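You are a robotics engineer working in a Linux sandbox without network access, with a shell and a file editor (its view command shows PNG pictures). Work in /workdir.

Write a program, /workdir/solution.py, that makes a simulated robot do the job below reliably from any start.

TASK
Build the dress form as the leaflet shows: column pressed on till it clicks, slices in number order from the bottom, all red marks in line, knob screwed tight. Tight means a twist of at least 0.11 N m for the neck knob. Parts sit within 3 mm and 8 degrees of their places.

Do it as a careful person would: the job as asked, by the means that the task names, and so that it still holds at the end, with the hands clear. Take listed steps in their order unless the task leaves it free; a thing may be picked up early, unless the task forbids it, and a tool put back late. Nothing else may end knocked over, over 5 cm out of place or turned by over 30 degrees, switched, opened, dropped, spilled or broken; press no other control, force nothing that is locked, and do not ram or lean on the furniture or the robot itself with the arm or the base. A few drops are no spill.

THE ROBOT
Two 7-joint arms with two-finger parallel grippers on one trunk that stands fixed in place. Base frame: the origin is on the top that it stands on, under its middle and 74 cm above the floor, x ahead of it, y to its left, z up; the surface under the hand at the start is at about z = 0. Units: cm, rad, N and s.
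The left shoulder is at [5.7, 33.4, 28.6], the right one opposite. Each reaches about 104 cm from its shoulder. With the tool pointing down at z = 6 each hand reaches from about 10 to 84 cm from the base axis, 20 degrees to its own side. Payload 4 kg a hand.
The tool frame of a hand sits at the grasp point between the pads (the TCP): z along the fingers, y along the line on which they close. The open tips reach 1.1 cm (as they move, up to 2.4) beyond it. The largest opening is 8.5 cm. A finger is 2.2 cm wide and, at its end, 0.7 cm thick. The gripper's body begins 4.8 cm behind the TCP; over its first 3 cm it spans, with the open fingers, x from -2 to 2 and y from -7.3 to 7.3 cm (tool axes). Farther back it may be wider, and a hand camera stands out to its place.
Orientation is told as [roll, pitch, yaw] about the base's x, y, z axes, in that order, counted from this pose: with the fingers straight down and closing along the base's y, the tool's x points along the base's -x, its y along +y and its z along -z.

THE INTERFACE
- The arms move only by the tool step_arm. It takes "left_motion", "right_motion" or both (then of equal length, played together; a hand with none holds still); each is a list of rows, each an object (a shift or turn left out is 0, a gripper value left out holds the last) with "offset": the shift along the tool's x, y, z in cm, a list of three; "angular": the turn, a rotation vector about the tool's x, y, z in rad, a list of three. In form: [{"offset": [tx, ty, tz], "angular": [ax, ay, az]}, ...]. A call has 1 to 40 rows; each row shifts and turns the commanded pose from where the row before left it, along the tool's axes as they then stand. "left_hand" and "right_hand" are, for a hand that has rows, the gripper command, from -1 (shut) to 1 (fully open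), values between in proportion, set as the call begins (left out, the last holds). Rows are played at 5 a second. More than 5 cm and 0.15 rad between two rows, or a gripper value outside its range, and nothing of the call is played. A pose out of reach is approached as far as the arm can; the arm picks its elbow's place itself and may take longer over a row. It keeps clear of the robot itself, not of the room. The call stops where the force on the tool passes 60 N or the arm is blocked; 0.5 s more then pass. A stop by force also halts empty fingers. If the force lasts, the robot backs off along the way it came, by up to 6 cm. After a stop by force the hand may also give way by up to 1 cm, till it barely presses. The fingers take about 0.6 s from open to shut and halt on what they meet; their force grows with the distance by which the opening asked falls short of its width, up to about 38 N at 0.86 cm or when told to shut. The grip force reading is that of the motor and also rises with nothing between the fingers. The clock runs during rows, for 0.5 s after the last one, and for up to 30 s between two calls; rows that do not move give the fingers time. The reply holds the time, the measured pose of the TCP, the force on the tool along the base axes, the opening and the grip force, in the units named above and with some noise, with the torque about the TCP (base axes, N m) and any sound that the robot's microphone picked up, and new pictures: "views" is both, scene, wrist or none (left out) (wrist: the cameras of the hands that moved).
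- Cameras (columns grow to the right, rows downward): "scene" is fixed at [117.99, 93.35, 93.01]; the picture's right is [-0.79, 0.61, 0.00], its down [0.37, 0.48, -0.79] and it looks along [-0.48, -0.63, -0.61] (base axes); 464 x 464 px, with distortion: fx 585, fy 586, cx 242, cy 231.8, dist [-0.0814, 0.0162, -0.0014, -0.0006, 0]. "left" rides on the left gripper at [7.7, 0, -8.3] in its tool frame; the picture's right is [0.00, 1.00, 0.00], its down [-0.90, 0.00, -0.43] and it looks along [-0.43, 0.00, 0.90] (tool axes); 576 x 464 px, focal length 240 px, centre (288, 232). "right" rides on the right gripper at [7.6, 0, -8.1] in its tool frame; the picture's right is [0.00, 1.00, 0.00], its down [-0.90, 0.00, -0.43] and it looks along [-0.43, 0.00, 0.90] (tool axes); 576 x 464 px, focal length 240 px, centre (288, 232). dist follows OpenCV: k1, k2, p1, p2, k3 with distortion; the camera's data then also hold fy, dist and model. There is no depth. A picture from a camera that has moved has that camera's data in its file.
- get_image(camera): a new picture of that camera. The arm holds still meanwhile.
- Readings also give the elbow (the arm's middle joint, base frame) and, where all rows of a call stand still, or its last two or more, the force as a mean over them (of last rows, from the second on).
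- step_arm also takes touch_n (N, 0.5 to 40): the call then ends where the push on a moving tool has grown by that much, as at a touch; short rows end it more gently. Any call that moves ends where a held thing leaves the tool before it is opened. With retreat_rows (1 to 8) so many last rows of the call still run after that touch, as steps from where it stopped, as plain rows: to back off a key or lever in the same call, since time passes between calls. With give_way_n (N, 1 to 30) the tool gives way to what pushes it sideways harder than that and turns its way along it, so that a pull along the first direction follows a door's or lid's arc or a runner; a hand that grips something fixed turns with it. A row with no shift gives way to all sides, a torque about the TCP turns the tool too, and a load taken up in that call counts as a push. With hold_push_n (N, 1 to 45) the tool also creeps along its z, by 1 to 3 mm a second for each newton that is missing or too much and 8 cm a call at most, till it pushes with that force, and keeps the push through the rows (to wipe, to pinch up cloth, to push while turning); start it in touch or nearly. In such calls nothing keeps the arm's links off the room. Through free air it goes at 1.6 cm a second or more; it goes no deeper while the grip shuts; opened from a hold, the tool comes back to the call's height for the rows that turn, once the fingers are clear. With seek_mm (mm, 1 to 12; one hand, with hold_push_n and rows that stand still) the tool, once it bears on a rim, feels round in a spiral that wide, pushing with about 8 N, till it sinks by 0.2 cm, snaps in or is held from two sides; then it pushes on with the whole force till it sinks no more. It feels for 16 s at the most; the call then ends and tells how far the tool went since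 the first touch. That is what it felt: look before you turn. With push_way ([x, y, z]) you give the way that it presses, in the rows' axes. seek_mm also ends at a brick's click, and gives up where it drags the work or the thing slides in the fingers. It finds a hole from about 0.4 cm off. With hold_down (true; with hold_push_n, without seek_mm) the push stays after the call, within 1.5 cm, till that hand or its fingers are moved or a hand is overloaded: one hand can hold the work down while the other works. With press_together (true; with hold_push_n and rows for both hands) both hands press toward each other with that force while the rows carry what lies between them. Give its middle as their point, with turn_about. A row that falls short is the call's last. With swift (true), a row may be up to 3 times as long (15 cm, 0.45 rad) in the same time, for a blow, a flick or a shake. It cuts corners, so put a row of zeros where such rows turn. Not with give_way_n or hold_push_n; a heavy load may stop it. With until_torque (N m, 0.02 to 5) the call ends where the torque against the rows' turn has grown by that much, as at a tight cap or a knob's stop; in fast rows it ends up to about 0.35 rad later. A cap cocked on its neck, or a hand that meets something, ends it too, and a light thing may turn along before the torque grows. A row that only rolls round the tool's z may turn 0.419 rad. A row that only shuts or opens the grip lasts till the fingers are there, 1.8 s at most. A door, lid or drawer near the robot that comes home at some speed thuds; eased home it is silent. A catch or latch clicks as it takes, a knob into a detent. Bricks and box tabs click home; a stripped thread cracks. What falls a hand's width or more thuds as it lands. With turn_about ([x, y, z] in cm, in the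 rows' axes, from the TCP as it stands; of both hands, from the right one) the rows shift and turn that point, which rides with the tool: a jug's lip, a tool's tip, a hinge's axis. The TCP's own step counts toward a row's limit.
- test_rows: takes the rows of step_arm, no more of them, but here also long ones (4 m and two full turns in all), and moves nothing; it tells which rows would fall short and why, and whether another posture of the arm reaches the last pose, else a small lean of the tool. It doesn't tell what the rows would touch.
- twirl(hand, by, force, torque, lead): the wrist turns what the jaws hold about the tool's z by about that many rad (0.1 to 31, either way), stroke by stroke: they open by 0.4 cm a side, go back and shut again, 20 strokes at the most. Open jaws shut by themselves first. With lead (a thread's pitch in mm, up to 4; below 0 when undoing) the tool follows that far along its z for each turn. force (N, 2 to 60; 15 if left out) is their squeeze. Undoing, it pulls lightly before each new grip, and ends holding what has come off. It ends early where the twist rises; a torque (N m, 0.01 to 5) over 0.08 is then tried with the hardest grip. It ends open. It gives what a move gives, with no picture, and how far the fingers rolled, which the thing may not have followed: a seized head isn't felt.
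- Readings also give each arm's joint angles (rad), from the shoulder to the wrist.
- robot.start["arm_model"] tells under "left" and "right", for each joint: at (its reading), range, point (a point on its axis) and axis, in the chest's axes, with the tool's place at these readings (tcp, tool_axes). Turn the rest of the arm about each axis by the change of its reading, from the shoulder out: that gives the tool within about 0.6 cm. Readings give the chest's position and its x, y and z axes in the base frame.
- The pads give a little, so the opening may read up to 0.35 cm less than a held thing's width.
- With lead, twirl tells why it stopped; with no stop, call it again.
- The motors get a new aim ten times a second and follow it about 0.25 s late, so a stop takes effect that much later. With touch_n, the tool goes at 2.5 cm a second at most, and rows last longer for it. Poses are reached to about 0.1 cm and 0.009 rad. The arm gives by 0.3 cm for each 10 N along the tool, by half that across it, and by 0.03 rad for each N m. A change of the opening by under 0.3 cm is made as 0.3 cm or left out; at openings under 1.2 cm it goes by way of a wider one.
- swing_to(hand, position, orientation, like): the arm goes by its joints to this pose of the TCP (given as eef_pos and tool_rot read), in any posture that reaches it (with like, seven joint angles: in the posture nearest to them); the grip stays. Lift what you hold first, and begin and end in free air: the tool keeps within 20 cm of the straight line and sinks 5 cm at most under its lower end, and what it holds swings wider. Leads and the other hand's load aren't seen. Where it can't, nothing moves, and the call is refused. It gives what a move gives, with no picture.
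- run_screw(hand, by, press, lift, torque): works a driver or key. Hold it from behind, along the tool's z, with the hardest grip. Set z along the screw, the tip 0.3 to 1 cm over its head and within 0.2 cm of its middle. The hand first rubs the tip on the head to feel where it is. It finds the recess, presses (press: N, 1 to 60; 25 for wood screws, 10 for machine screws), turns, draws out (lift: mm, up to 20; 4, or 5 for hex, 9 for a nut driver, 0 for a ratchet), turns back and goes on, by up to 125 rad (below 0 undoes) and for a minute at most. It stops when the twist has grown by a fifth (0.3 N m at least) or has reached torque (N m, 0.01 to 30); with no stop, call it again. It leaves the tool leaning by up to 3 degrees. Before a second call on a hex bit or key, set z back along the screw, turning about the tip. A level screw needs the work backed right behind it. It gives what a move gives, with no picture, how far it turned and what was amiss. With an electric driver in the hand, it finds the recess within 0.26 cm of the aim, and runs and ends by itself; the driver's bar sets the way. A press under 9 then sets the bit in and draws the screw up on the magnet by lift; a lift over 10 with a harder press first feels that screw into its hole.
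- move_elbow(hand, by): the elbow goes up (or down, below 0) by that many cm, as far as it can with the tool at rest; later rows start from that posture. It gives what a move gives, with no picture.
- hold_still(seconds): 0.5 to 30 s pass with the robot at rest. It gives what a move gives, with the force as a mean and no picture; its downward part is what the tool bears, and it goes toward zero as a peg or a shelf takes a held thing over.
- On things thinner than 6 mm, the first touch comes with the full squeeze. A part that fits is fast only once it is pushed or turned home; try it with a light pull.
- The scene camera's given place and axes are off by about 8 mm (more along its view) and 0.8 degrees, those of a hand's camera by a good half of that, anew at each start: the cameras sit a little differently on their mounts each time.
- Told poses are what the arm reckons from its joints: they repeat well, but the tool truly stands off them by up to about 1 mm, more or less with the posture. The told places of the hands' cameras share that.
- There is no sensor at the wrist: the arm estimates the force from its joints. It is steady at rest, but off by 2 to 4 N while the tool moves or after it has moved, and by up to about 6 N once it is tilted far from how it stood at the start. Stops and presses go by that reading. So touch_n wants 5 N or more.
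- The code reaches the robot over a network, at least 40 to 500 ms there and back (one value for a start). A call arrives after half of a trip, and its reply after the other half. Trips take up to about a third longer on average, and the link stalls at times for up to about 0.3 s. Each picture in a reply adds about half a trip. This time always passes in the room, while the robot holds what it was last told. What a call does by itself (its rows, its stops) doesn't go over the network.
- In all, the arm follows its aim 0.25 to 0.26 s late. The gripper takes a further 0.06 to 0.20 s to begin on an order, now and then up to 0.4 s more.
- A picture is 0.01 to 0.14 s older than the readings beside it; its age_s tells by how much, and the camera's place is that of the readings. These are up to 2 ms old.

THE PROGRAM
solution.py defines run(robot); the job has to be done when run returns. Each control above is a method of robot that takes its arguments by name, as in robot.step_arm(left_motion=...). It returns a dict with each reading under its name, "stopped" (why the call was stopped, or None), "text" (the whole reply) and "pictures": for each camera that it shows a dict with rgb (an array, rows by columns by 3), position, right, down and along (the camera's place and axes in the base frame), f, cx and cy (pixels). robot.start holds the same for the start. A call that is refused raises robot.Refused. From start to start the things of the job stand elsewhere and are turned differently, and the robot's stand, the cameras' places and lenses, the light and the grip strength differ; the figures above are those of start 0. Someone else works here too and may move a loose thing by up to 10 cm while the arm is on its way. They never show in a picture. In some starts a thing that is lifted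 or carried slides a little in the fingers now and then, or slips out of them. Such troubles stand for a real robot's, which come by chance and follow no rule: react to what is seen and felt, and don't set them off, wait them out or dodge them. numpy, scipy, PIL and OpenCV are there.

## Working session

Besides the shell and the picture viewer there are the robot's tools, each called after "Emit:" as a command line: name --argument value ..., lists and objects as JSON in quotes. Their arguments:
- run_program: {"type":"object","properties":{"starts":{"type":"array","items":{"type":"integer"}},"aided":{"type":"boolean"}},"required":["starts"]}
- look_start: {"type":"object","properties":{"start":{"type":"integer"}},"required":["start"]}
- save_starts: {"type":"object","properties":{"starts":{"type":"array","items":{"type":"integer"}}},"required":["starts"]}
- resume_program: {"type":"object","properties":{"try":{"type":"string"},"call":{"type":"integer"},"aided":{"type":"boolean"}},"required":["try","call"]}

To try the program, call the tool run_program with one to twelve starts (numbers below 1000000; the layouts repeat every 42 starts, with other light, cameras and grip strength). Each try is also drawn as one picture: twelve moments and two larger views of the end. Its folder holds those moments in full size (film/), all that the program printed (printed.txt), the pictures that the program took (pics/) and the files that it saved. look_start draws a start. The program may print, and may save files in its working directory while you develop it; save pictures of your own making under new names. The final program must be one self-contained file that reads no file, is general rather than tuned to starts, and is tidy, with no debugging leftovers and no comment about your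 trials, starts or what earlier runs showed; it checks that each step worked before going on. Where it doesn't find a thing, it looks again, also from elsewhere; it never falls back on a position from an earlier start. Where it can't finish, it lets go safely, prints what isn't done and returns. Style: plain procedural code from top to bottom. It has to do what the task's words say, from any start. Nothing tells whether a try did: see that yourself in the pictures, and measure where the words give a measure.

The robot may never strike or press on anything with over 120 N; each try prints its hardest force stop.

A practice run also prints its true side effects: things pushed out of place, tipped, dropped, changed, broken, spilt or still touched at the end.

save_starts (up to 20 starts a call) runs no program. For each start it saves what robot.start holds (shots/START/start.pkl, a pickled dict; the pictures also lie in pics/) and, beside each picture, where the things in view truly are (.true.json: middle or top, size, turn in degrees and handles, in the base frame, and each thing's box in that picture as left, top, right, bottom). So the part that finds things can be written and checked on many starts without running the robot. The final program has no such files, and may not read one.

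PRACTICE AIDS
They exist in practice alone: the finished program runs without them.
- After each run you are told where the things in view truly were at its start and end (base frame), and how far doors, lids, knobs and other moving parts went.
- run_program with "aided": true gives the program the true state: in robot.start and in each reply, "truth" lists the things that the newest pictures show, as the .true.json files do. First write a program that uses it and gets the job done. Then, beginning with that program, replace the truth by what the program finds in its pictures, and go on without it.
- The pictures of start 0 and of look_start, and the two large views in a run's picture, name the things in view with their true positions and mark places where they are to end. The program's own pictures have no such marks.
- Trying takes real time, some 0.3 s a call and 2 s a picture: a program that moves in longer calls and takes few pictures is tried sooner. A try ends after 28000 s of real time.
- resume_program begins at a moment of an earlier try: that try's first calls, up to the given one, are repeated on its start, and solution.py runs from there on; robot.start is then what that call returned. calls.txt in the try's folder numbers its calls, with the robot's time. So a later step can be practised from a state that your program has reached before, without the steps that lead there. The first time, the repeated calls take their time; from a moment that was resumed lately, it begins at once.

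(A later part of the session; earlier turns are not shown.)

```bash
cd /workdir/dev; cat p5_parts.py p6_survey.py
```

```text
# ---------------------------------------------------------------- finding the parts

def tones(rgb):
    """Colours as log ratios: red to green, green to blue, and the log of green."""
    red, green, blue = np.moveaxis(np.log(rgb + 4), -1, 0)
    return np.stack([red - green, green - blue, green], axis=-1)


def tones_at(view, points):
    """The tones at these points of the room, counted from the mat's; none for points that aren't shown."""
    pixels = project(view, points)
    return tones(sample(view["rgb"], pixels)[is_free(view, pixels)]) - state["tone"][view["hand"]]


def note_mat_tones(views):
    state["tone"] = {hand: np.zeros(3) for hand in HANDS}
    grid = plan_grid(state["mat"], MAT_HALF[0] - 1, MAT_HALF[1] - 1, 1.0, MAT_TOP).reshape(-1, 3)
    for hand in {view["hand"] for view in views}:
        seen = np.vstack([tones_at(view, grid) for view in views if view["hand"] == hand])
        state["tone"][hand] = np.median(seen[seen[:, 0] <= np.percentile(seen[:, 0], 75)], axis=0)


def on_plane(view, pixels, height):
    """Where the rays through these pixels of a hand's camera meet a level plane."""
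    picture, eye = view["picture"], camera(view)
    rays = np.c_[(pixels + 0.5 - (picture["cx"], picture["cy"])) / picture["f"], np.ones(len(pixels))] @ eye[:3, :3].T
    return eye[:3, 3] + rays * ((height - eye[2, 3]) / np.minimum(rays[:, 2], -0.05))[:, None]


def beyond_mat(place):
    """How far a place lies outside the mat's nearest edge (below 0: inside), and the way out there."""
    local = carry(inverse(state["mat"]), place)[:2]
    beyond = np.abs(local) - MAT_HALF
    k = np.argmax(beyond)
    return beyond[k], state["mat"][:3, k] * np.sign(local[k])


def patches(view):
    """Compact patches that stand out in the view: their middle, length, width, heading and tone."""
    if "patches" in view:
        return view["patches"]
    image = cv2.GaussianBlur(tones(view["rgb"]) - state["tone"][view["hand"]], (0, 0), 0.8).astype(np.float32)
    layers = ((image[..., 0], np.arange(0.15, 0.66, 0.04)), (image[..., 0] + image[..., 1], np.arange(0.2, 1.3, 0.05)),
              (image[..., 0] + image[..., 2], np.arange(-0.5, 1.4, 0.07)))
    view["patches"] = []
    for layer, levels in layers:
        for threshold in levels:
            for outline in cv2.findContours(np.uint8(layer > threshold), cv2.RETR_LIST, cv2.CHAIN_APPROX_NONE)[0]:
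                if 18 < len(outline) < 800 and cv2.contourArea(outline) > len(outline) ** 2 / 24:
                    view["patches"] += describe_patch(view, outline[:, 0].astype(float))
    return view["patches"]


def describe_patch(view, outline):
    rim = on_plane(view, outline, 2.0)
    sums = cv2.moments(rim[:, :2].astype(np.float32))
    if not 2 < sums["m00"] < 110:
        return []
    middle = np.array([sums["m10"] / sums["m00"], sums["m01"] / sums["m00"], 2.0])
    spreads, axes = np.linalg.eigh(np.array([[sums["mu20"], sums["mu11"]], [sums["mu11"], sums["mu02"]]]) / sums["m00"])
    width, length = 4 * np.sqrt(np.abs(spreads))
    inner = tones_at(view, middle + 0.65 * (rim[::2] - middle))
    if (sums["m00"] < 0.66 * width * length or len(inner) < 0.4 * len(rim) or beyond_mat(middle)[0] > 25
            or steepness(view, middle) < 0.55):
        return []
    return [{"middle": middle, "length": length, "width": width, "heading": math.atan2(axes[1, 1], axes[0, 1]),
             "tone": np.median(inner, axis=0)}]


def steepness(view, place):
    return unit(camera(view)[:3, 3] - place)[2]


def tone_miss(kind, tone):
    return np.linalg.norm((tone - LOOKS[kind][0]) * (1, 1, 0.2))


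def clues(kind, views):
    """Places where patches suit this kind of part, the best supported first."""
    shortest, longest, thinnest, widest = LOOKS[kind][1]
    found = [patch for view in views for patch in patches(view)
             if shortest < patch["length"] < longest and thinnest < patch["width"] < widest
             and tone_miss(kind, patch["tone"]) < (0.4 if kind == "collar" else 0.15)
             and block_distance(state["fixtures"]["leaflet"], patch["middle"]) > 0]
    result = []
    while found:
        middles = np.array([patch["middle"] for patch in found])
        gaps = np.linalg.norm(middles[:, None] - middles, axis=2)
        area = np.array([patch["length"] * patch["width"] for patch in found])
        near = gaps[np.argmax((gaps < 0.6) @ area ** 2)]
        group = [patch for patch, gap in zip(found, near) if gap < 0.6]
        result.append({"middle": middles[near < 0.6].mean(axis=0),
                       "heading": np.angle(np.mean([np.exp(2j * patch["heading"]) for patch in group])) / 2,
                       "size": np.median([(patch["width"], patch["length"]) for patch in group], axis=0)})
        found = [patch for patch, gap in zip(found, near) if gap > 1.0]
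    return result


def best_views(place, views, count=3):
    """The views that show this place best."""
    ring = place + np.c_[oval(2, 2, 2, count=8), np.zeros(8)]
    worth = [is_free(view, project(view, ring)).mean() ** 3 * steepness(view, place) ** 2
             / np.linalg.norm(camera(view)[:3, 3] - place) for view in views]
    return [views[k] for k in np.argsort(worth)[::-1][:count] if worth[k] > 0.25 * max(worth)]


def label_match(name, frame, views):
    """How well the top of a slice shows its number, up to 1."""
    points, ink = LABELS[name]
    matches, weights = [0.0], [1e-6]
    for view in views:
        pixels, sharpness = project(view, carry(frame, points)), pixels_per_cm(view, frame)
        if is_free(view, pixels).mean() > 0.9:
            blur = 0.95 / (sharpness * (points[0, 1, 0] - points[0, 0, 0]))
            seen = sample(view["rgb"], pixels)[..., 0]
            matches.append(np.corrcoef(-seen.ravel(), cv2.GaussianBlur(ink, (0, 0), blur).ravel())[0, 1])
            weights.append(sharpness ** 2)
    return np.average(np.nan_to_num(matches), weights=weights)


def red_match(name, frame, views):
    """How clearly the red mark shows where it should, up to 1."""
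    contrasts = [0.0]
    for view in views:
        on, left, right = (tones_at(view, carry(frame, RED_MARKS[name] + (x, 0, 0))) for x in (0, -0.55, 0.55))
        if min(len(on), len(left), len(right)) > 0:
            contrasts.append((on.mean(axis=0) - (left.mean(axis=0) + right.mean(axis=0)) / 2) @ (1, -0.5, 0))
    return float(np.clip(np.mean(contrasts[1:] or contrasts) / 0.2, 0, 1))


def likeness(name, frame, views):
    """How well a part at this pose explains the views by its edges, tone, number and red mark, up to 1."""
    skin = SHAPES[name]["skin"]
    inner = carry(frame, skin.mean(axis=0) + 0.65 * (skin - skin.mean(axis=0)))
    seen = np.vstack([tones_at(view, inner) for view in views])
    if len(seen) < 10:
        return 0.0
    miss = tone_miss(KIND[name], np.median(seen, axis=0)) * (0.35 if name == "collar" else 1)
    score = agreement(name, frame, views)
    if name in LABELS:
        score = 0.45 * score + 0.45 * label_match(name, frame, views) + 0.1 * red_match(name, frame, views)
    elif name in RED_MARKS and tilt(frame) < 0.6:
        score = 0.8 * score + 0.2 * red_match(name, frame, views)
    return score - float(np.clip(3 * (miss - 0.08), 0, 0.5))


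FLAT, SLOPING = (0.35, 0.35, 0.03, 0.006, 0.006, 0.12), (0.35, 0.35, 0.12, 0.05, 0.05, 0.12)
LYING, LEANING = (0.35, 0.35, 0.1, 0.05, 0.05, 0.2), (0.35, 0.35, 0.3, 0.15, 0.15, 0.2)


def slice_rests(name, middle, yaw):
    """The ways in which a slice may lie at a place, flat or across the mat's edge: (pose, spread)."""
    _, front, back = SLICE_SIZES[SLICES.index(name) + 1]
    beyond, outward = beyond_mat(middle)
    from_middle = turn(z=yaw) @ shift(0, (front - back) / 2, -0.6)
    reach = np.max(carry(from_middle, SHAPES[name]["edges"][:, :3]) @ outward)
    poses = [(shift(*middle[:2], floor + 0.6) @ from_middle, FLAT)
             for floor, possible in ((MAT_TOP, beyond < 0.8), (0.0, beyond > reach - 0.8)) if possible]
    if -0.8 < beyond < reach + 0.8:
        slopes = np.arange(0.05, 0.9, 0.01)
        misses = reach * np.sin(slopes) + (max(beyond, 0.1) - 0.6 * np.sin(slopes)) * np.tan(slopes) - MAT_TOP
        slope = slopes[np.argmin(np.abs(misses))]
        height = reach * math.sin(slope) + 0.6 * math.cos(slope)
        poses.append((shift(*middle[:2], height) @ turn(*np.cross(UP, outward) * slope) @ from_middle, SLOPING))
    return poses


def lowered(name, middle, axes):
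    """The pose of a part with these axes that has sunk at this place onto the mat or the table."""
    frame = shift(*middle[:2]) @ axes @ shift(z=-SHAPES[name]["height"] / 2)
    points = carry(frame, SHAPES[name]["edges"][:, :3])
    on_mat = (np.abs(carry(inverse(state["mat"]), points)[:, :2]) < np.subtract(MAT_HALF, 0.2)).all(axis=1)
    return shift(z=np.max(MAT_TOP * on_mat - points[:, 2])) @ frame


def resting_poses(name, middle, yaw):
    """The ways in which a part may lie at a place, the likeliest first: (pose, spread)."""
    if name in SLICES:
        return slice_rests(name, middle, yaw) + slice_rests(name, middle, yaw + math.pi)
    beyond, height = beyond_mat(middle)[0], SHAPES[name]["height"]
    floors = [MAT_TOP] * int(beyond < 1.0) + [0.0] * int(beyond > 0.5)
    poses = [(level((*middle[:2], floor), yaw), FLAT) for floor in floors]
    if name == "collar":
        poses.insert(0, (level((*middle[:2], 2.1), 0), (0.35, 0.35, 0.2, 0.01, 0.01, 0.01)))
    if name == "knob":
        poses += [(level((*middle[:2], floor + height), 0) @ turn(y=math.pi), (0.35, 0.35, 0.05, 0.05, 0.05, 0.01))
                  for floor in floors]
    if name in ("column", "neck", "knob"):
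        radius, slope = {"column": (1.72, 0.1), "neck": (1.2, 0.0), "knob": (1.25, 0.0)}[name]
        yaws = yaw + np.array([0, 4, 2, 6, 1, 5, 3, 7]) * math.pi / 4
        poses += [(level((*middle[:2], floor + radius), one) @ turn(y=math.pi / 2 - slope) @ shift(z=-0.52 * height), LYING)
                  for floor in floors for one in yaws[::2 if name == "neck" else 1]]
        if abs(beyond) < 2.5:
            poses += [(lowered(name, middle, turn(z=one) @ turn(y=lean)), LEANING)
                      for one in yaws for lean in (1.15, 1.85, 0.6)]
    return poses


def spun(name, frame, views):
    """The fit of the foot or the column after finding how it is turned about its own axis."""
    frame = max((frame @ turn(z=by) for by in np.arange(0, 2 * math.pi, 0.09)), key=lambda one: likeness(name, one, views))
    return fit(name, frame, views, (0.05, 0.05, 0.03, 0.01, 0.01, 0.06), frame[:3, :3])


def explain(names, clue, views):
    """Which of these like parts suits a clue best: (score, name, pose)."""
    def size_miss(name):
        return np.abs(np.sort(np.ptp(SHAPES[name]["skin"], axis=0)[:2]) + 0.3 - clue["size"]).sum()

    best, views = (0.0, None, None), best_views(clue["middle"], views)
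    for name in sorted(names, key=size_miss) if views else ():
        for start, spread in resting_poses(name, clue["middle"], clue["heading"]):
            if spread == LEANING and best[0] > 0.7:
                break
            frame = fit(name, start, views, spread)
            best = max(best, (likeness(name, frame, views) - 0.05 * (spread == LEANING), name, frame),
                       key=lambda one: one[0])
        if best[0] > 0.76:
            break
    score, name, frame = best
    if name in ("foot", "column"):
        frame = spun(name, frame, views)
        score = likeness(name, frame, views)
    return score, name, frame


def taken(place):
    """Whether a known part is at this place."""
    return any(block_distance(block(part["pose"], *size), np.r_[place[:2], part["pose"][2, 3] + 0.6]) < 0.2
               for name, part in state["parts"].items() if part["pose"] is not None
               for size in SHAPES[name]["blocks"])


def search(kind, views):
    """Notes the parts of this kind that the views show at places where no part is known."""
    names = [name for name in ORDER if KIND[name] == kind and not state["parts"][name]["built"]]
    for clue in clues(kind, views)[:8 + 4 * len(names)]:
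        if all(state["parts"][name]["score"] > 0.62 for name in names):
            break
        if not taken(clue["middle"]):
            score, name, frame = explain(names, clue, views)
            if DEBUG: print("   ", kind, clue["middle"][:2].round(1), name, round(float(score), 2))
            if score > 0.35 and score > state["parts"][name]["score"]:
                state["parts"][name].update(pose=frame, score=score)
DEBUG=0


# ---------------------------------------------------------------- the survey and close looks

KINDS = ("foot", "orange", "pale", "column", "collar", "knob", "neck")
ON_TABLE = np.array([0.5, 0.5, 1e-3, 1e-4, 1e-4, 0.05])


def locate_mat():
    """Finds the mat roughly with the fixed camera, again with the hands out of the way."""
    view = make_view(state["robot"].start["pictures"]["scene"])
    for _ in range(2):
        mat, contrast = find_mat([view], shift(50), 40, np.arange(-1.57, 1.57, 0.05), 1.0)
        note_mat(find_mat([view], mat, 3, np.arange(-0.05, 0.051, 0.01), 0.3)[0], 7)
        for hand in HANDS:
            park(hand)
        view = photograph("scene")
    return contrast > 0.08


def overview(height=33):
    """Views of the whole mat and its surroundings, each half from the hand on that side."""
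    mat, views = state["mat"], []
    for hand, side in zip(HANDS, (1, -1)):
        for along, across in ((38, 5), (24, -5), (8, 8)):
            views.append(look_at(carry(mat, (across, side * along, 2)), height, [hand], heading(mat), math.pi))
        first = yaw_and_lean(tool(hand))[0]
        for by in (0, 2.1, 4.2):
            views.append(look_at(carry(mat, (2, 0, 2)), height - 10, [hand], first + by))
    return [view for view in views if view]


def calibrate(views, names, reaches):
    """Fits the cameras' mounts together with the mat and those of these parts that lie flat."""
    parts = state["parts"]
    names = [name for name in names if parts[name]["score"] > 0.5 and tilt(parts[name]["pose"]) < 0.03]
    flat = [level((*parts[name]["pose"][:2, 3], MAT_TOP * (parts[name]["pose"][2, 3] > 0.6)), heading(parts[name]["pose"]))
            for name in names]
    items = [(name, frame, np.diag(ON_TABLE)) for name, frame in zip(["mat"] + names, [state["mat"]] + flat)]
    mat, *frames = adjust(items, views, reaches, mounts=True)
    note_mat(mat, MAT_TOP)
    for name, frame in zip(names, frames):
        parts[name]["pose"] = frame
    for view in views:
        view.pop("patches", None)


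def survey():
    """Finds the mat and the parts, and learns how the hands' cameras sit. Tells whether the foot was found."""
    if not locate_mat():
        return False
    for height in (33, 39):
        views = overview(height)
        if {view["hand"] for view in views} == set(HANDS):
            note_mat(find_mat(views, state["mat"], 4, np.arange(-0.05, 0.051, 0.01), 0.3)[0], MAT_TOP)
            note_mat_tones(views)
            calibrate(views, [], (1.0, 1.0, 0.6, 0.3, 0.2, 0.1))
            search("foot", views)
            calibrate(views, ["foot"], (0.5, 0.3, 0.2, 0.1, 0.05))
            for kind in KINDS:
                search(kind, views)
            calibrate(views, ["foot"] + SLICES, (0.2, 0.1, 0.05, 0.05))
            trace("survey", len(views), [(n, round(float(p["score"]), 2)) for n, p in state["parts"].items() if p["score"] < 0.7], [np.round(apart(np.eye(4), m), 3) for m in state["mount"].values()])  #D
            if state["parts"]["foot"]["pose"] is not None:
                state["parts"]["foot"]["built"] = True
                return True
    return False


def middle_of(name):
    return carry(state["parts"][name]["pose"], (0, 0, SHAPES[name]["height"] / 2))


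def confirm(name, views):
    """Updates a loose part, or the one that is there instead, from close views. Tells whether it is there."""
    part = state["parts"][name]
    if name in SLICES:
        frame = fit(name, part["pose"], views, FLAT if tilt(part["pose"]) < 0.03 else SLOPING)
        score = likeness(name, frame, views)
        if score > 0.72:
            part.update(pose=frame, score=score)
            return True
    rivals = [one for one in ORDER if KIND[one] == KIND[name] and not state["parts"][one]["built"]]
    middle = middle_of(name)
    clue = min([one for one in clues(KIND[name], views) if np.linalg.norm(one["middle"][:2] - middle[:2]) < 2.0]
               or [{"middle": middle, "heading": heading(part["pose"]), "size": np.zeros(2)}],
               key=lambda one: np.linalg.norm(one["middle"][:2] - middle[:2]))
    score, found, frame = explain(rivals, clue, views)
    trace("confirm", name, found, score)  #D
    part["score"] = 0.0
    if score > 0.45:
        state["parts"][found].update(pose=frame, score=score)
    return part["score"] > 0


def close_views(name, hands=HANDS):
    """One close view of a slice that lies flat, else two from different sides."""
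    middle, frame = middle_of(name), state["parts"][name]["pose"]
    views = [look_at(middle, 17, hands, heading(frame) if name in SLICES else None, math.pi)]
    if views[0] and not (name in SLICES and tilt(frame) < 0.03):
        hand = views[0]["hand"]
        views.append(look_at(middle, 16, [hand], yaw_and_lean(tool(hand))[0], leans=(0.55, 0.7)))
    return [view for view in views if view]
```

```bash
cd /workdir/dev; cat p7_grip.py p8_build.py
```

```text
# ---------------------------------------------------------------- choosing a grip

ROUND_GRIPS = {  # height of the gripped place, width there, how far the fingertips may pass it
    "column": (4.2, 3.76, (0.9, 0.45)), "neck": (1.1, 2.4, (0.65, 0.3)),
    "collar": (0.2, 2.66, (0.3, 0.1)), "knob": (1.15, 2.48, (0.7, 0.3))}
ANY_WAY_ROUND = ("neck", "collar", "knob")
STEEPEST, STRAIGHT = 1.0, 0.33
HOVER_RISE, HOVER_BACK, APPROACH = 5.3, 8.0, 6.0


def grip_at(place, spin, lean, depth, width, slide=0.0):
    """The tool's pose in a part's frame when the fingers close on this place."""
    return (shift(*place) @ turn(z=spin) @ turn(y=lean) @ pose(axes=DOWNWARD)
            @ shift(slide, 0, depth - tip_reach(width)))


def grips_down_to(place, spin, width, cost):
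    """Grips at many leans whose fingers' lowest corner is level with this place and beside it."""
    grips = []
    for lean in (0, -0.12, 0.12, -0.3, 0.3, -0.55, 0.55, -0.8, 0.8):
        for slide in (0, -0.6, 0.6) if lean == 0 else (math.copysign(min(0.8, 2.2 * abs(lean)), lean),):
            depth = -(1.1 - abs(slide)) * math.tan(abs(lean))
            grips.append((grip_at(place, spin, lean, depth, width, slide), width, cost + 1.5 * abs(lean) + 0.4 * abs(slide)))
    return grips


def slice_grips(name, frame):
    """Ways to grip a slice, by its rim or by what stands on it: (tool pose in its frame, width, cost)."""
    half_width, front, back = SLICE_SIZES[SLICES.index(name) + 1]
    grips = []
    for spin in (0, math.pi):
        for height in (0.2, 0.35, 0.5):
            grips += grips_down_to((0, (back - front) / 2, height), spin, front + back, 3 * (height - 0.2))
            if half_width < 3.9:
                grips += grips_down_to((0, 0, height), spin + math.pi / 2, 2 * half_width, 1.0 + 3 * (height - 0.2))
        if name != SLICES[-1]:
            grips += grips_down_to((0, 0, SLICE_THICKNESS + 0.08), spin + math.pi / 2, 2 * PEG_OFFSET + 0.69, 2.0)
    if name == SLICES[-1]:
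        for spin in np.arange(8) * math.pi / 4:
            grips += grips_down_to((0, 0, SLICE_THICKNESS + 0.4), spin, 0.6, 2.5)
    return grips


def round_grips(name, frame):
    """Ways to grip a turned part, across its axis or from end to end: (tool pose in its frame, width, cost)."""
    height, width, depths = ROUND_GRIPS[name]
    standing = math.sin(tilt(frame)) < 0.2
    ahead = frame[:3, :3].T @ (state["mat"][:3, 0] if standing else UP)
    first, grips = math.atan2(ahead[1], ahead[0]), []
    for spin in first + (np.arange(12) * math.pi / 6 if standing else np.add.outer((0, math.pi), (0, -0.3, 0.3)).ravel()):
        skew = abs((frame @ turn(z=spin))[2, 1])
        for lean in np.outer((0, 0.15, 0.3, 0.55, 0.75, 0.9, 1.25, 1.57, 1.9, 2.25, 2.45), (1, -1)).ravel()[1:]:
            if math.cos(STEEPEST) < (frame @ turn(z=spin) @ turn(y=lean))[2, 2]:
                grips += [(grip_at((0, 0, height), spin, lean, depth, width, slide), width,
                           depths[0] - depth + 1.5 * abs(lean) + 3 * skew + 1.5 * abs(slide))
                          for depth in depths for slide in ((0,) if standing and name == "knob" else (0, -0.55, 0.55))]
    if name in ("neck", "knob") and not standing:
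        length = SHAPES[name]["height"]
        grips += [(shift(z=length / 2) @ turn(z=first + spin) @ turn(y=math.pi / 2)
                   @ grip_at((0, 0, 0), side * math.pi / 2, 0, depth, length), length, 4 - depth)
                  for spin in (0, -0.4, 0.4, -0.8, 0.8) for side in (-1, 1) for depth in (0.6, 0.3)]
    return grips


def slant(grip):
    """The angle between the fingers and the part's axis."""
    return math.acos(np.clip(-grip[2, 2], -1, 1))


def last_built():
    return [name for name in ORDER if state["parts"][name]["built"]][-1]


def seat_of(name):
    """Where a part is to sit, going by the last one that is in place."""
    below = last_built()
    height = sum(SHAPES[one]["height"] for one in ORDER[ORDER.index(below):ORDER.index(name)])
    return state["parts"][below]["pose"] @ shift(z=height)


def seats(name):
    return np.array([seat_of(name) @ turn(z=k * math.pi / 4) for k in range(8 if name in ANY_WAY_ROUND else 1)])


def hover(frames):
    """Tool poses above and behind these, from which the camera sees the held part and its seat."""
    result = frames.copy()
    result[..., :3, 3] += HOVER_RISE * UP - HOVER_BACK * unit(frames[..., :3, 0] * (1, 1, 0))
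    return result


def seating_costs(hand, name, grips, width):
    """For each grip and each seat, the cost of bringing the part there."""
    goals = (seats(name)[None] @ grips[:, None]).reshape(-1, 4, 4)
    spheres = np.vstack([hand_spheres(width), hand_spheres(min(FULL_OPENING, width + 1.2))])
    cost = ease(hand, goals, spheres, [name], -0.05 if name == "collar" else 0.1)
    good = np.isfinite(cost)
    if good.any():
        cost[good] += ease(hand, hover(goals[good]), spheres, [name]) / 2
    return cost.reshape(len(grips), -1)


def grip_plans(name, to_seat):
    """Grips for a part where it lies, the best first: (cost, hand, part's pose, grip, width, opening, final)."""
    frames = [state["parts"][name]["pose"]]
    if name == "neck":
        frames.append(frames[0] @ shift(z=SHAPES[name]["height"]) @ turn(y=math.pi))
    plans = []
    for frame in frames:
        options = [option for option in (slice_grips if name in SLICES else round_grips)(name, frame)
                   if slant(frame @ option[0]) < STEEPEST]
        for width in {option[1] for option in options}:
            grips, _, costs = map(np.array, zip(*[option for option in options if option[1] == width]))
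            for hand in HANDS:
                plans += plans_at_width(hand, name, frame, grips, width, costs, to_seat)
    return sorted(plans, key=lambda plan: plan[0])


def plans_at_width(hand, name, frame, grips, width, costs, to_seat):
    goals, slants = frame @ grips, np.array([slant(grip) for grip in grips])
    openings = np.minimum(FULL_OPENING, width + np.array([0.65, 1.2] if name in SLICES else [0.65, 1.2, 2.0]))
    taking = np.array([ease(hand, goals, np.vstack([hand_spheres(width), hand_spheres(opening)]), [name], 0.08)
                       + 0.4 / (opening - width) for opening in openings])
    costs = costs + taking.min(axis=0) + effort(hand, goals)
    good = np.isfinite(costs)
    if good.any():
        costs[good] += ease(hand, goals[good] @ shift(z=-APPROACH), hand_spheres(FULL_OPENING)) / 2
    seating = np.full(len(grips), np.inf)
    straight = np.isfinite(costs) & (slants < STRAIGHT) & to_seat
    if straight.any():
        seating[straight] = seating_costs(hand, name, grips[straight], width).min(axis=1)
    costs += np.where(np.isfinite(seating), seating, np.where(slants < STEEPEST, 8, 14))
    return [(costs[k], hand, frame, grips[k], width, openings[taking[:, k].argmin()], np.isfinite(seating[k]))
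            for k in np.argsort(costs)[:4] if np.isfinite(costs[k])]


# ---------------------------------------------------------------- taking and putting down

IN_HAND = (0.25, 0.05, 0.1, 0.02, 0.05, 0.04)
ON_STACK = (0.2, 0.2, 0.03, 0.004, 0.004, 0.04)


def width_of(hand):
    return state["reply"][hand + "_grip_width"]


def raised(frame, by):
    return shift(z=by) @ frame


def steer(hand, goal):
    """Moves straight to the goal, then trims what the readings show to be left."""
    move(hand, [goal], rest=1)
    for _ in range(2):
        miss = (goal - tool(hand))[:3, 3] * (1, 1, 0)
        if np.linalg.norm(miss) < 0.05:
            break
        move(hand, [shift(*0.7 * miss) @ aim(hand)], rest=1)
    trace("   steer", _, (tool(hand) - goal)[:3, 3] * 10, rotation_vector(tool(hand)[:3, :3] @ goal[:3, :3].T) * 1000)  #D


def pick(name, plan):
    """Takes a part as planned and lifts it. Tells whether the hand holds it."""
    _, hand, frame, grip, width, opening, _ = plan
    take_turn(hand)
    if not travel(hand, frame @ grip @ shift(z=-APPROACH), FULL_OPENING, rest=2):
        return False
    views = [photograph(hand)]
    seen = fit(name, frame, views, (0.2, 0.2, 0.03, 0.01, 0.01, 0.05))
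    trace("pick", name, hand, show(seen), apart(seen, frame)[0], likeness(name, seen, views), "slant", slant(grip), "open", opening - width)  #D
    if likeness(name, seen, views) < 0.4 or apart(seen, frame)[0] > 0.6:
        return False
    state["parts"][name]["pose"], goal = seen, seen @ grip
    move(hand, [goal @ shift(z=-3)], opening, rest=1)
    if move(hand, [goal], stride=0.5, touch_n=8):
        move(hand, [], 0.0, rest=3)
        trace("   shut", width_of(hand), width, state["reply"][hand + "_grip_force"], (tool(hand) - goal)[:3, 3] * 10, state["reply"][hand + "_ft_force"])  #D
        if -0.5 < width_of(hand) - width < 0.25:
            state["load"][hand] = (name, inverse(tool(hand)) @ seen)
            state["parts"][name]["pose"] = None
            move(hand, [raised(aim(hand), 2)], stride=1)
            move(hand, [raised(aim(hand), 5)])
            return holds(hand)
        move(hand, [], opening, rest=3)
    trace("   pick failed", state["reply"]["stopped"], (tool(hand) - goal)[:3, 3] * 10)  #D
    move(hand, [aim(hand) @ shift(z=-APPROACH)], stride=2)
    return False


def holds(hand):
    """Whether the fingers still have their part; if not, the hand is noted as empty."""
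    if width_of(hand) < 1.0:
        trace("   LOST", state["load"][hand][0], state["reply"]["text"][:200])  #D
        state["load"][hand] = None
    return state["load"][hand] is not None


def look_in_hand(hand, views):
    """Notes how the part sits in the fingers, and tells how well that fits."""
    name, in_hand = state["load"][hand]
    frame = fit(name, tool(hand) @ in_hand, views, IN_HAND, tool(hand)[:3, :3])
    change = inverse(tool(hand)) @ frame @ inverse(in_hand)  #D
    trace("   in hand", (inverse(tool(hand)) @ frame - in_hand)[:3, 3] * 10, rotation_vector(change[:3, :3]) * 1000, agreement(name, frame, views))  #D
    state["load"][hand] = (name, inverse(tool(hand)) @ frame)
    return agreement(name, frame, views)


def let_go(hand):
    """Opens the fingers a little and draws them off the part."""
    name, in_hand = state["load"][hand]
    state["parts"][name]["pose"] = tool(hand) @ in_hand
    move(hand, [], min(FULL_OPENING, width_of(hand) + 1.3), rest=4)
    state["load"][hand] = None
    move(hand, [aim(hand) @ shift(z=-2)], stride=1)
    move(hand, [aim(hand) @ shift(z=-3)])


def resting_axes(name, in_hand):
    """How the held part can be put down: upright if the wrist allows, else on its side."""
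    back = -inverse(in_hand)[:3, 2]
    if slant(inverse(in_hand)) < STEEPEST + 0.1:
        return np.eye(4)
    slope = 0.1 if name == "column" else 0.0
    return turn(*-lean_to(unit(back * (1, 1, 0)) * math.cos(slope) + UP * math.sin(slope)))


def free_spots(name):
    """Places on the mat with room round them, and a cost for each."""
    spots = plan_grid(state["mat"], MAT_HALF[0] - 5, MAT_HALF[1] - 11, 2.0, MAT_TOP).reshape(-1, 3)
    others = obstacles([name] + list(state["fixtures"]))
    room = np.min([block_distance(one, spots + 0.6 * UP) for one in others], axis=0) - SHAPES[name]["blocks"][0][0]
    from_foot = np.linalg.norm(spots - state["parts"]["foot"]["pose"][:3, 3], axis=1)
    cost = np.maximum(0, 3 - room) + 0.25 * np.maximum(0, 16 - from_foot) + 0.05 * np.linalg.norm(spots[:, :2] - (50, 0), axis=1)
    chosen = [k for k in np.argsort(cost) if room[k] > 0.5][:60]
    return spots[chosen], cost[chosen]


def put_down(hand):
    """Sets the held part on a free place of the mat. Tells whether it did."""
    name, in_hand = state["load"][hand]
    axes, (spots, costs) = resting_axes(name, in_hand), free_spots(name)
    frames = np.array([lowered(name, spot, turn(z=k * math.pi / 6) @ axes) for spot in spots for k in range(12)])
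    goals = frames @ inverse(in_hand)
    costs = np.repeat(costs, 12) + ease(hand, goals, hand_spheres(width_of(hand) + 1.3), least=-0.1) + effort(hand, goals)
    for k in np.argsort(costs)[:5]:
        if np.isfinite(costs[k]) and travel(hand, raised(goals[k], 5), rest=2) and holds(hand):
            look_in_hand(hand, [photograph(hand)])
            goal = frames[k] @ inverse(state["load"][hand][1])
            move(hand, [raised(goal, 1)])
            move(hand, [raised(goal, -0.05)], stride=0.2, touch_n=6)
            trace("put down", name, show(frames[k]), state["reply"]["stopped"], (tool(hand) - goal)[:3, 3] * 10, state["reply"][hand + "_ft_force"])  #D
            let_go(hand)
            return True
        if state["load"][hand] is None:
            break
    return False


# ---------------------------------------------------------------- mounting

ENGAGEMENT = {"column": 1.4, "neck": 3.1, "collar": 1.1, "knob": 0.75}


def look_at_stack(views):
    """Notes where the top of the stack is, and tells how well that fits."""
    below = last_built()
    part = state["parts"][below]
    frame = fit(below, part["pose"], views, ON_STACK)
    trace("   stack", below, show(frame), (frame - part["pose"])[:3, 3] * 10, agreement(below, frame, views))  #D
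    part["pose"] = level((*frame[:2, 3], part["pose"][2, 3]), heading(frame))
    return agreement(below, frame, views)


def clicked():
    return any(sound in state["reply"]["text"].partition("heard:")[2] for sound in ("snap", "click"))


def press_column(hand):
    """Presses on the column's head with shut fingertips between its pegs. Tells whether it clicked."""
    head = state["parts"]["column"]["pose"] @ shift(z=SHAPES["column"]["height"])
    goals = np.array([head @ grip_at((0, 0, 0), side * math.pi / 2, 0, 0, 0) for side in (-1, 1)])
    goal = goals[np.argmin(ease(hand, goals, hand_spheres(0), ["column"]) + effort(hand, goals))]
    if not travel(hand, raised(goal, 3), 0.0, rest=3):
        return False
    steer(hand, raised(goal, PEG_HEIGHT + 0.3))
    move(hand, [raised(aim(hand), -PEG_HEIGHT - 0.6)], stride=0.3, touch_n=8)
    trace("   touch", (tool(hand) - goal)[:3, 3] * 10, state["reply"][hand + "_ft_force"], said())  #D
    heard = clicked()
    for push in (20, 32, 45):
        if not heard:
            move(hand, [], rest=12, hold_push_n=push)
            trace("   press", (tool(hand) - goal)[:3, 3] * 10, state["reply"][hand + "_ft_force"], said())  #D
            heard = clicked()
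    move(hand, [raised(tool(hand), 3)], stride=1)
    return heard


def mount(hand):
    """Sets the held part on the stack. Tells whether it sits there."""
    name, in_hand = state["load"][hand]
    costs = seating_costs(hand, name, inverse(in_hand)[None], width_of(hand))[0] + effort(hand, seats(name) @ inverse(in_hand))
    k = np.argmin(costs)
    if not travel(hand, hover(seats(name)[k] @ inverse(in_hand)), rest=2) or not holds(hand):
        return False
    views = [photograph(hand)]
    look_in_hand(hand, views)
    look_at_stack(views)
    goal, depth = seats(name)[k] @ inverse(state["load"][hand][1]), ENGAGEMENT.get(name, PEG_HEIGHT)
    move(hand, [raised(goal, HOVER_RISE)])
    steer(hand, raised(goal, depth + 0.35))
    move(hand, [raised(aim(hand), -depth - 0.45)], stride=0.2, touch_n=8)
    trace("   down", (tool(hand) - goal)[:3, 3] * 10, bool(state["reply"]["stopped"]), state["reply"][hand + "_ft_force"], said()[:60])  #D
    heard = clicked()
    if name == "knob":
        for _ in range(3):
            state["reply"] = state["robot"].twirl(hand=hand, by=25, force=20, torque=0.15, lead=1.0)
            trace("   twirl", (tool(hand) - goal)[:3, 3] * 10, state["reply"][hand + "_ft_force"], said())  #D
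    elif (tool(hand) - goal)[2, 3] > 0.3:
        move(hand, [], rest=10, hold_push_n=10, seek_mm=3)
        heard |= clicked()
        trace("   seek", (tool(hand) - goal)[:3, 3] * 10, state["reply"][hand + "_ft_force"], said())  #D
    seat = seats(name)[k]
    let_go(hand)
    state["parts"][name].update(pose=seat, built=True)
    if name == "column" and not heard:
        press_column(hand)
    glide(hand, hover(goal), FULL_OPENING, rest=2)
    views = [photograph(hand)]
    frame = fit(name, seat, views, (0.1, 0.1, 0.3, 0.02, 0.02, 0.04))
    trace("   placed", show(frame), (frame - seat)[:3, 3] * 10, likeness(name, frame, views))  #D
    return True


def add(name):
    """Brings a part to its seat, turning it upright or moving it first where need be. Tells whether it sits."""
    for _ in range(6):
        if state["parts"][name]["pose"] is None or not confirm(name, close_views(name)):
            continue
        plans = grip_plans(name, True)
        if plans and pick(name, plans[0]):
            hand = plans[0][1]
            if plans[0][6] and mount(hand):
                return True
            if state["load"][hand]:
                put_down(hand)
    return False
```

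```bash
cd /workdir; ls; ls runs; ls runs/011_*; cat dev/ld.py; cat dev/t28.py; ls shots | head -50 | tr '\n' ' '
```

```text
__pycache__
dev
pics
runs
shots
solution.py
start0
002_start0
003_start0
004_start0
005_start0
006_start14
007_start7
008_start0
008_start1
008_start12
008_start13
008_start15
008_start16
008_start18
008_start19
008_start2
008_start4
008_start5
008_start9
009_start0
009_start13
009_start16
009_start18
009_start19
009_start5
010_start0
010_start5
011_start0
011_start3
011_start5
011_start7
runs/011_start0:
calls.txt
film
film.png
log.pkl
pics
printed.txt
solution.py

runs/011_start3:
calls.txt
film
film.png
log.pkl
pics
printed.txt
solution.py

runs/011_start5:
calls.txt
film
film.png
log.pkl
pics
printed.txt
solution.py

runs/011_start7:
calls.txt
film
film.png
log.pkl
pics
printed.txt
solution.py
import pickle,sys,os,glob,time,json
D=os.path.dirname(os.path.abspath('/workdir/dev/x'))
for f in sorted(glob.glob('/workdir/dev/p[0-9]*.py')): exec(compile(open(f).read(),f,'exec'))
from dv import save
np.set_printoptions(precision=3,suppress=True,linewidth=180)
class Fake:
    class Refused(Exception): pass
    def __init__(s,start): s.start=start
def old_view(L,w=8.53):
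    h=L['hand']
    if h=='scene': return make_view(L['pic'])
    state['reply']={h+'_eef_pos':L['tool'][:3,3],h+'_tool_rot':Rotation.from_matrix(L['tool'][:3,:3]@DOWNWARD).as_euler('xyz'),h+'_grip_width':w}
    return make_view(L['pic'],h)
def overlay(view,items,centre=None,half=None,size=400,dots=True):
    if centre is None:
        px=project(view,carry(items[0][1],SHAPES[items[0][0]]['skin'])); centre=(px.min(0)+px.max(0))/2; half=half or max(20,(px.max(0)-px.min(0)).max()*0.62)
    s=size/(2*half)
    M=np.array([[s,0,size/2-s*centre[0]],[0,s,size/2-s*centre[1]]])
    im=cv2.warpAffine(view['picture']['rgb'],M,(size,size),flags=cv2.INTER_CUBIC)
    for name,frame in items:
        if not dots: break
        pts,n,w=visible_edges(view,name,frame)
        if len(pts)==0: continue
        for p in project(view,carry(frame,pts))*s+M[:,2]:
            cv2.circle(im,(int(round(p[0]*16)),int(round(p[1]*16))),16,(0,255,255),-1,cv2.LINE_AA,4)
    return im
def fmt(T): return '%7.2f %7.2f %6.2f yaw %6.1f tilt %4.1f'%(*T[:3,3],math.degrees(heading(T)),math.degrees(tilt(T)))
def truth_items(start):
    T={}
    for t in start['truth']:
        if t['name']=='form slice':
            k=min(SLICE_SIZES,key=lambda k:abs(2*SLICE_SIZES[k][0]-t['size'][0])+abs(SLICE_SIZES[k][1]+SLICE_SIZES[k][2]-t['size'][1]))
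            a,f,b=SLICE_SIZES[k]
            T[SLICES[k-1]]=(level((*t['centre'][:2],t['foot_top_z'][0]),math.radians(t['yaw']))@shift(y=(f-b)/2),t['tilt'],t)
        else: T[t['name'][5:]]=(level((*t['centre'][:2],t['foot_top_z'][0]),math.radians(t['yaw'])),t['tilt'],t)
    return T
def side_view(view,frame,ur,vr,res=0.016):
    ax=frame[:3,2]; u=unit(np.cross(ax,camera(view)[:3,3]-frame[:3,3]))
    a,b=np.meshgrid(np.arange(ur[0],ur[1],res),np.arange(vr[1],vr[0],-res))
    im=sample(view['picture']['rgb'],project(view,frame[:3,3]+a[...,None]*u+b[...,None]*ax))
    im=np.ascontiguousarray(np.clip((im/255.)**0.75*300,0,255).astype(np.uint8))
    for i in np.arange(np.ceil(ur[0]*2),ur[1]*2):
        for j in np.arange(np.ceil(vr[0]*2),vr[1]*2):
            cv2.circle(im,(int((i/2-ur[0])/res+.5),int((vr[1]-j/2)/res+.5)),2 if (i%2==0 and j%2==0) else 1,(255,0,0) if i==0 or j==0 else (0,200,255),-1)
    return im
def ray_hit(view,px,z):
    c=camera(view);p=view['picture']; d=c[:3,:3]@[(px[0]+.5-p['cx'])/p['f'],(px[1]+.5-p['cy'])/p['f'],1]
    return c[:3,3]+d*(z-c[2,3])/d[2]
def load_view(L):
    h=L['hand']
    if not h: return make_view(L['picture'])
    state['reply']=dict(state['reply']); state['reply'].update({h+'_eef_pos':L['tool'][:3,3],h+'_tool_rot':Rotation.from_matrix(L['tool'][:3,:3]@DOWNWARD).as_euler('xyz'),h+'_grip_width':L['opening']})
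    return make_view(L['picture'],h)
def load_survey(s,run='*'):
    start,LOG=pickle.load(open(sorted(glob.glob(f'../runs/{run}_start{s}/log.pkl'))[0 if run=='*' else -1],'rb')); set_up(Fake(start))
    return start,[load_view(L) for L in LOG]
exec(open('/workdir/dev/ld.py').read())
def offline_survey(s,run='*'):
    start,V=load_survey(s,run)
    view=[v for v in V if not v['hand']][-1]; views=[v for v in V if v['hand']]
    mat, contrast = find_mat([view], shift(50), 40, np.arange(-1.57, 1.57, 0.05), 1.0)
    note_mat(find_mat([view], mat, 3, np.arange(-0.05, 0.051, 0.01), 0.3)[0], 7)
    note_mat(find_mat(views, state["mat"], 4, np.arange(-0.05, 0.051, 0.01), 0.3)[0], MAT_TOP)
    note_mat_tones(views)
    calibrate(views, [], (1.0, 1.0, 0.6, 0.3, 0.2, 0.1))
    search("foot", views)
    calibrate(views, ["foot"], (0.5, 0.3, 0.2, 0.1, 0.05))
    for kind in KINDS: search(kind, views)
    calibrate(views, ["foot"] + SLICES, (0.2, 0.1, 0.05, 0.05))
    state['parts']['foot']['built']=True
    state['reply']=start
    return start,views
if __name__=='__main__':
  for s in map(int,sys.argv[1:]):
    f=f'/tmp/sv{s}.pkl'
    if not os.path.exists(f):
        start,_=offline_survey(s,'008'); pickle.dump((start,{k:state[k] for k in ('parts','mount','mat','tone')}),open(f,'wb'))
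    start,st=pickle.load(open(f,'rb')); set_up(Fake(start)); state.update(st); note_mat(st['mat'],MAT_TOP)
    out=[];t=time.time()
    for n in ORDER[1:]:
        p=state['parts'][n]
        if p['pose'] is None: out.append(n+':MISSING')
        else:
            P=grip_plans(n,True)
            if not P: out.append(f'{n}:NONE(tilt {tilt(p["pose"]):.2f})')
            elif P[0][0]>2.2 or p['score']<0.55: out.append(f'{n}:{P[0][0]:.1f}{P[0][1][0]}{"" if P[0][6] else "*"} s{slant(P[0][3]):.1f} t{tilt(p["pose"]):.1f} q{p["score"]:.2f}')
        p['pose']=seat_of(n); p['built']=True
    print(s,'%.0fs'%(time.time()-t),' | '.join(out),flush=True)
0 1 10 11 12 13 14 15 16 17 18 19 2 3 4 5 6 7 8 9 
```

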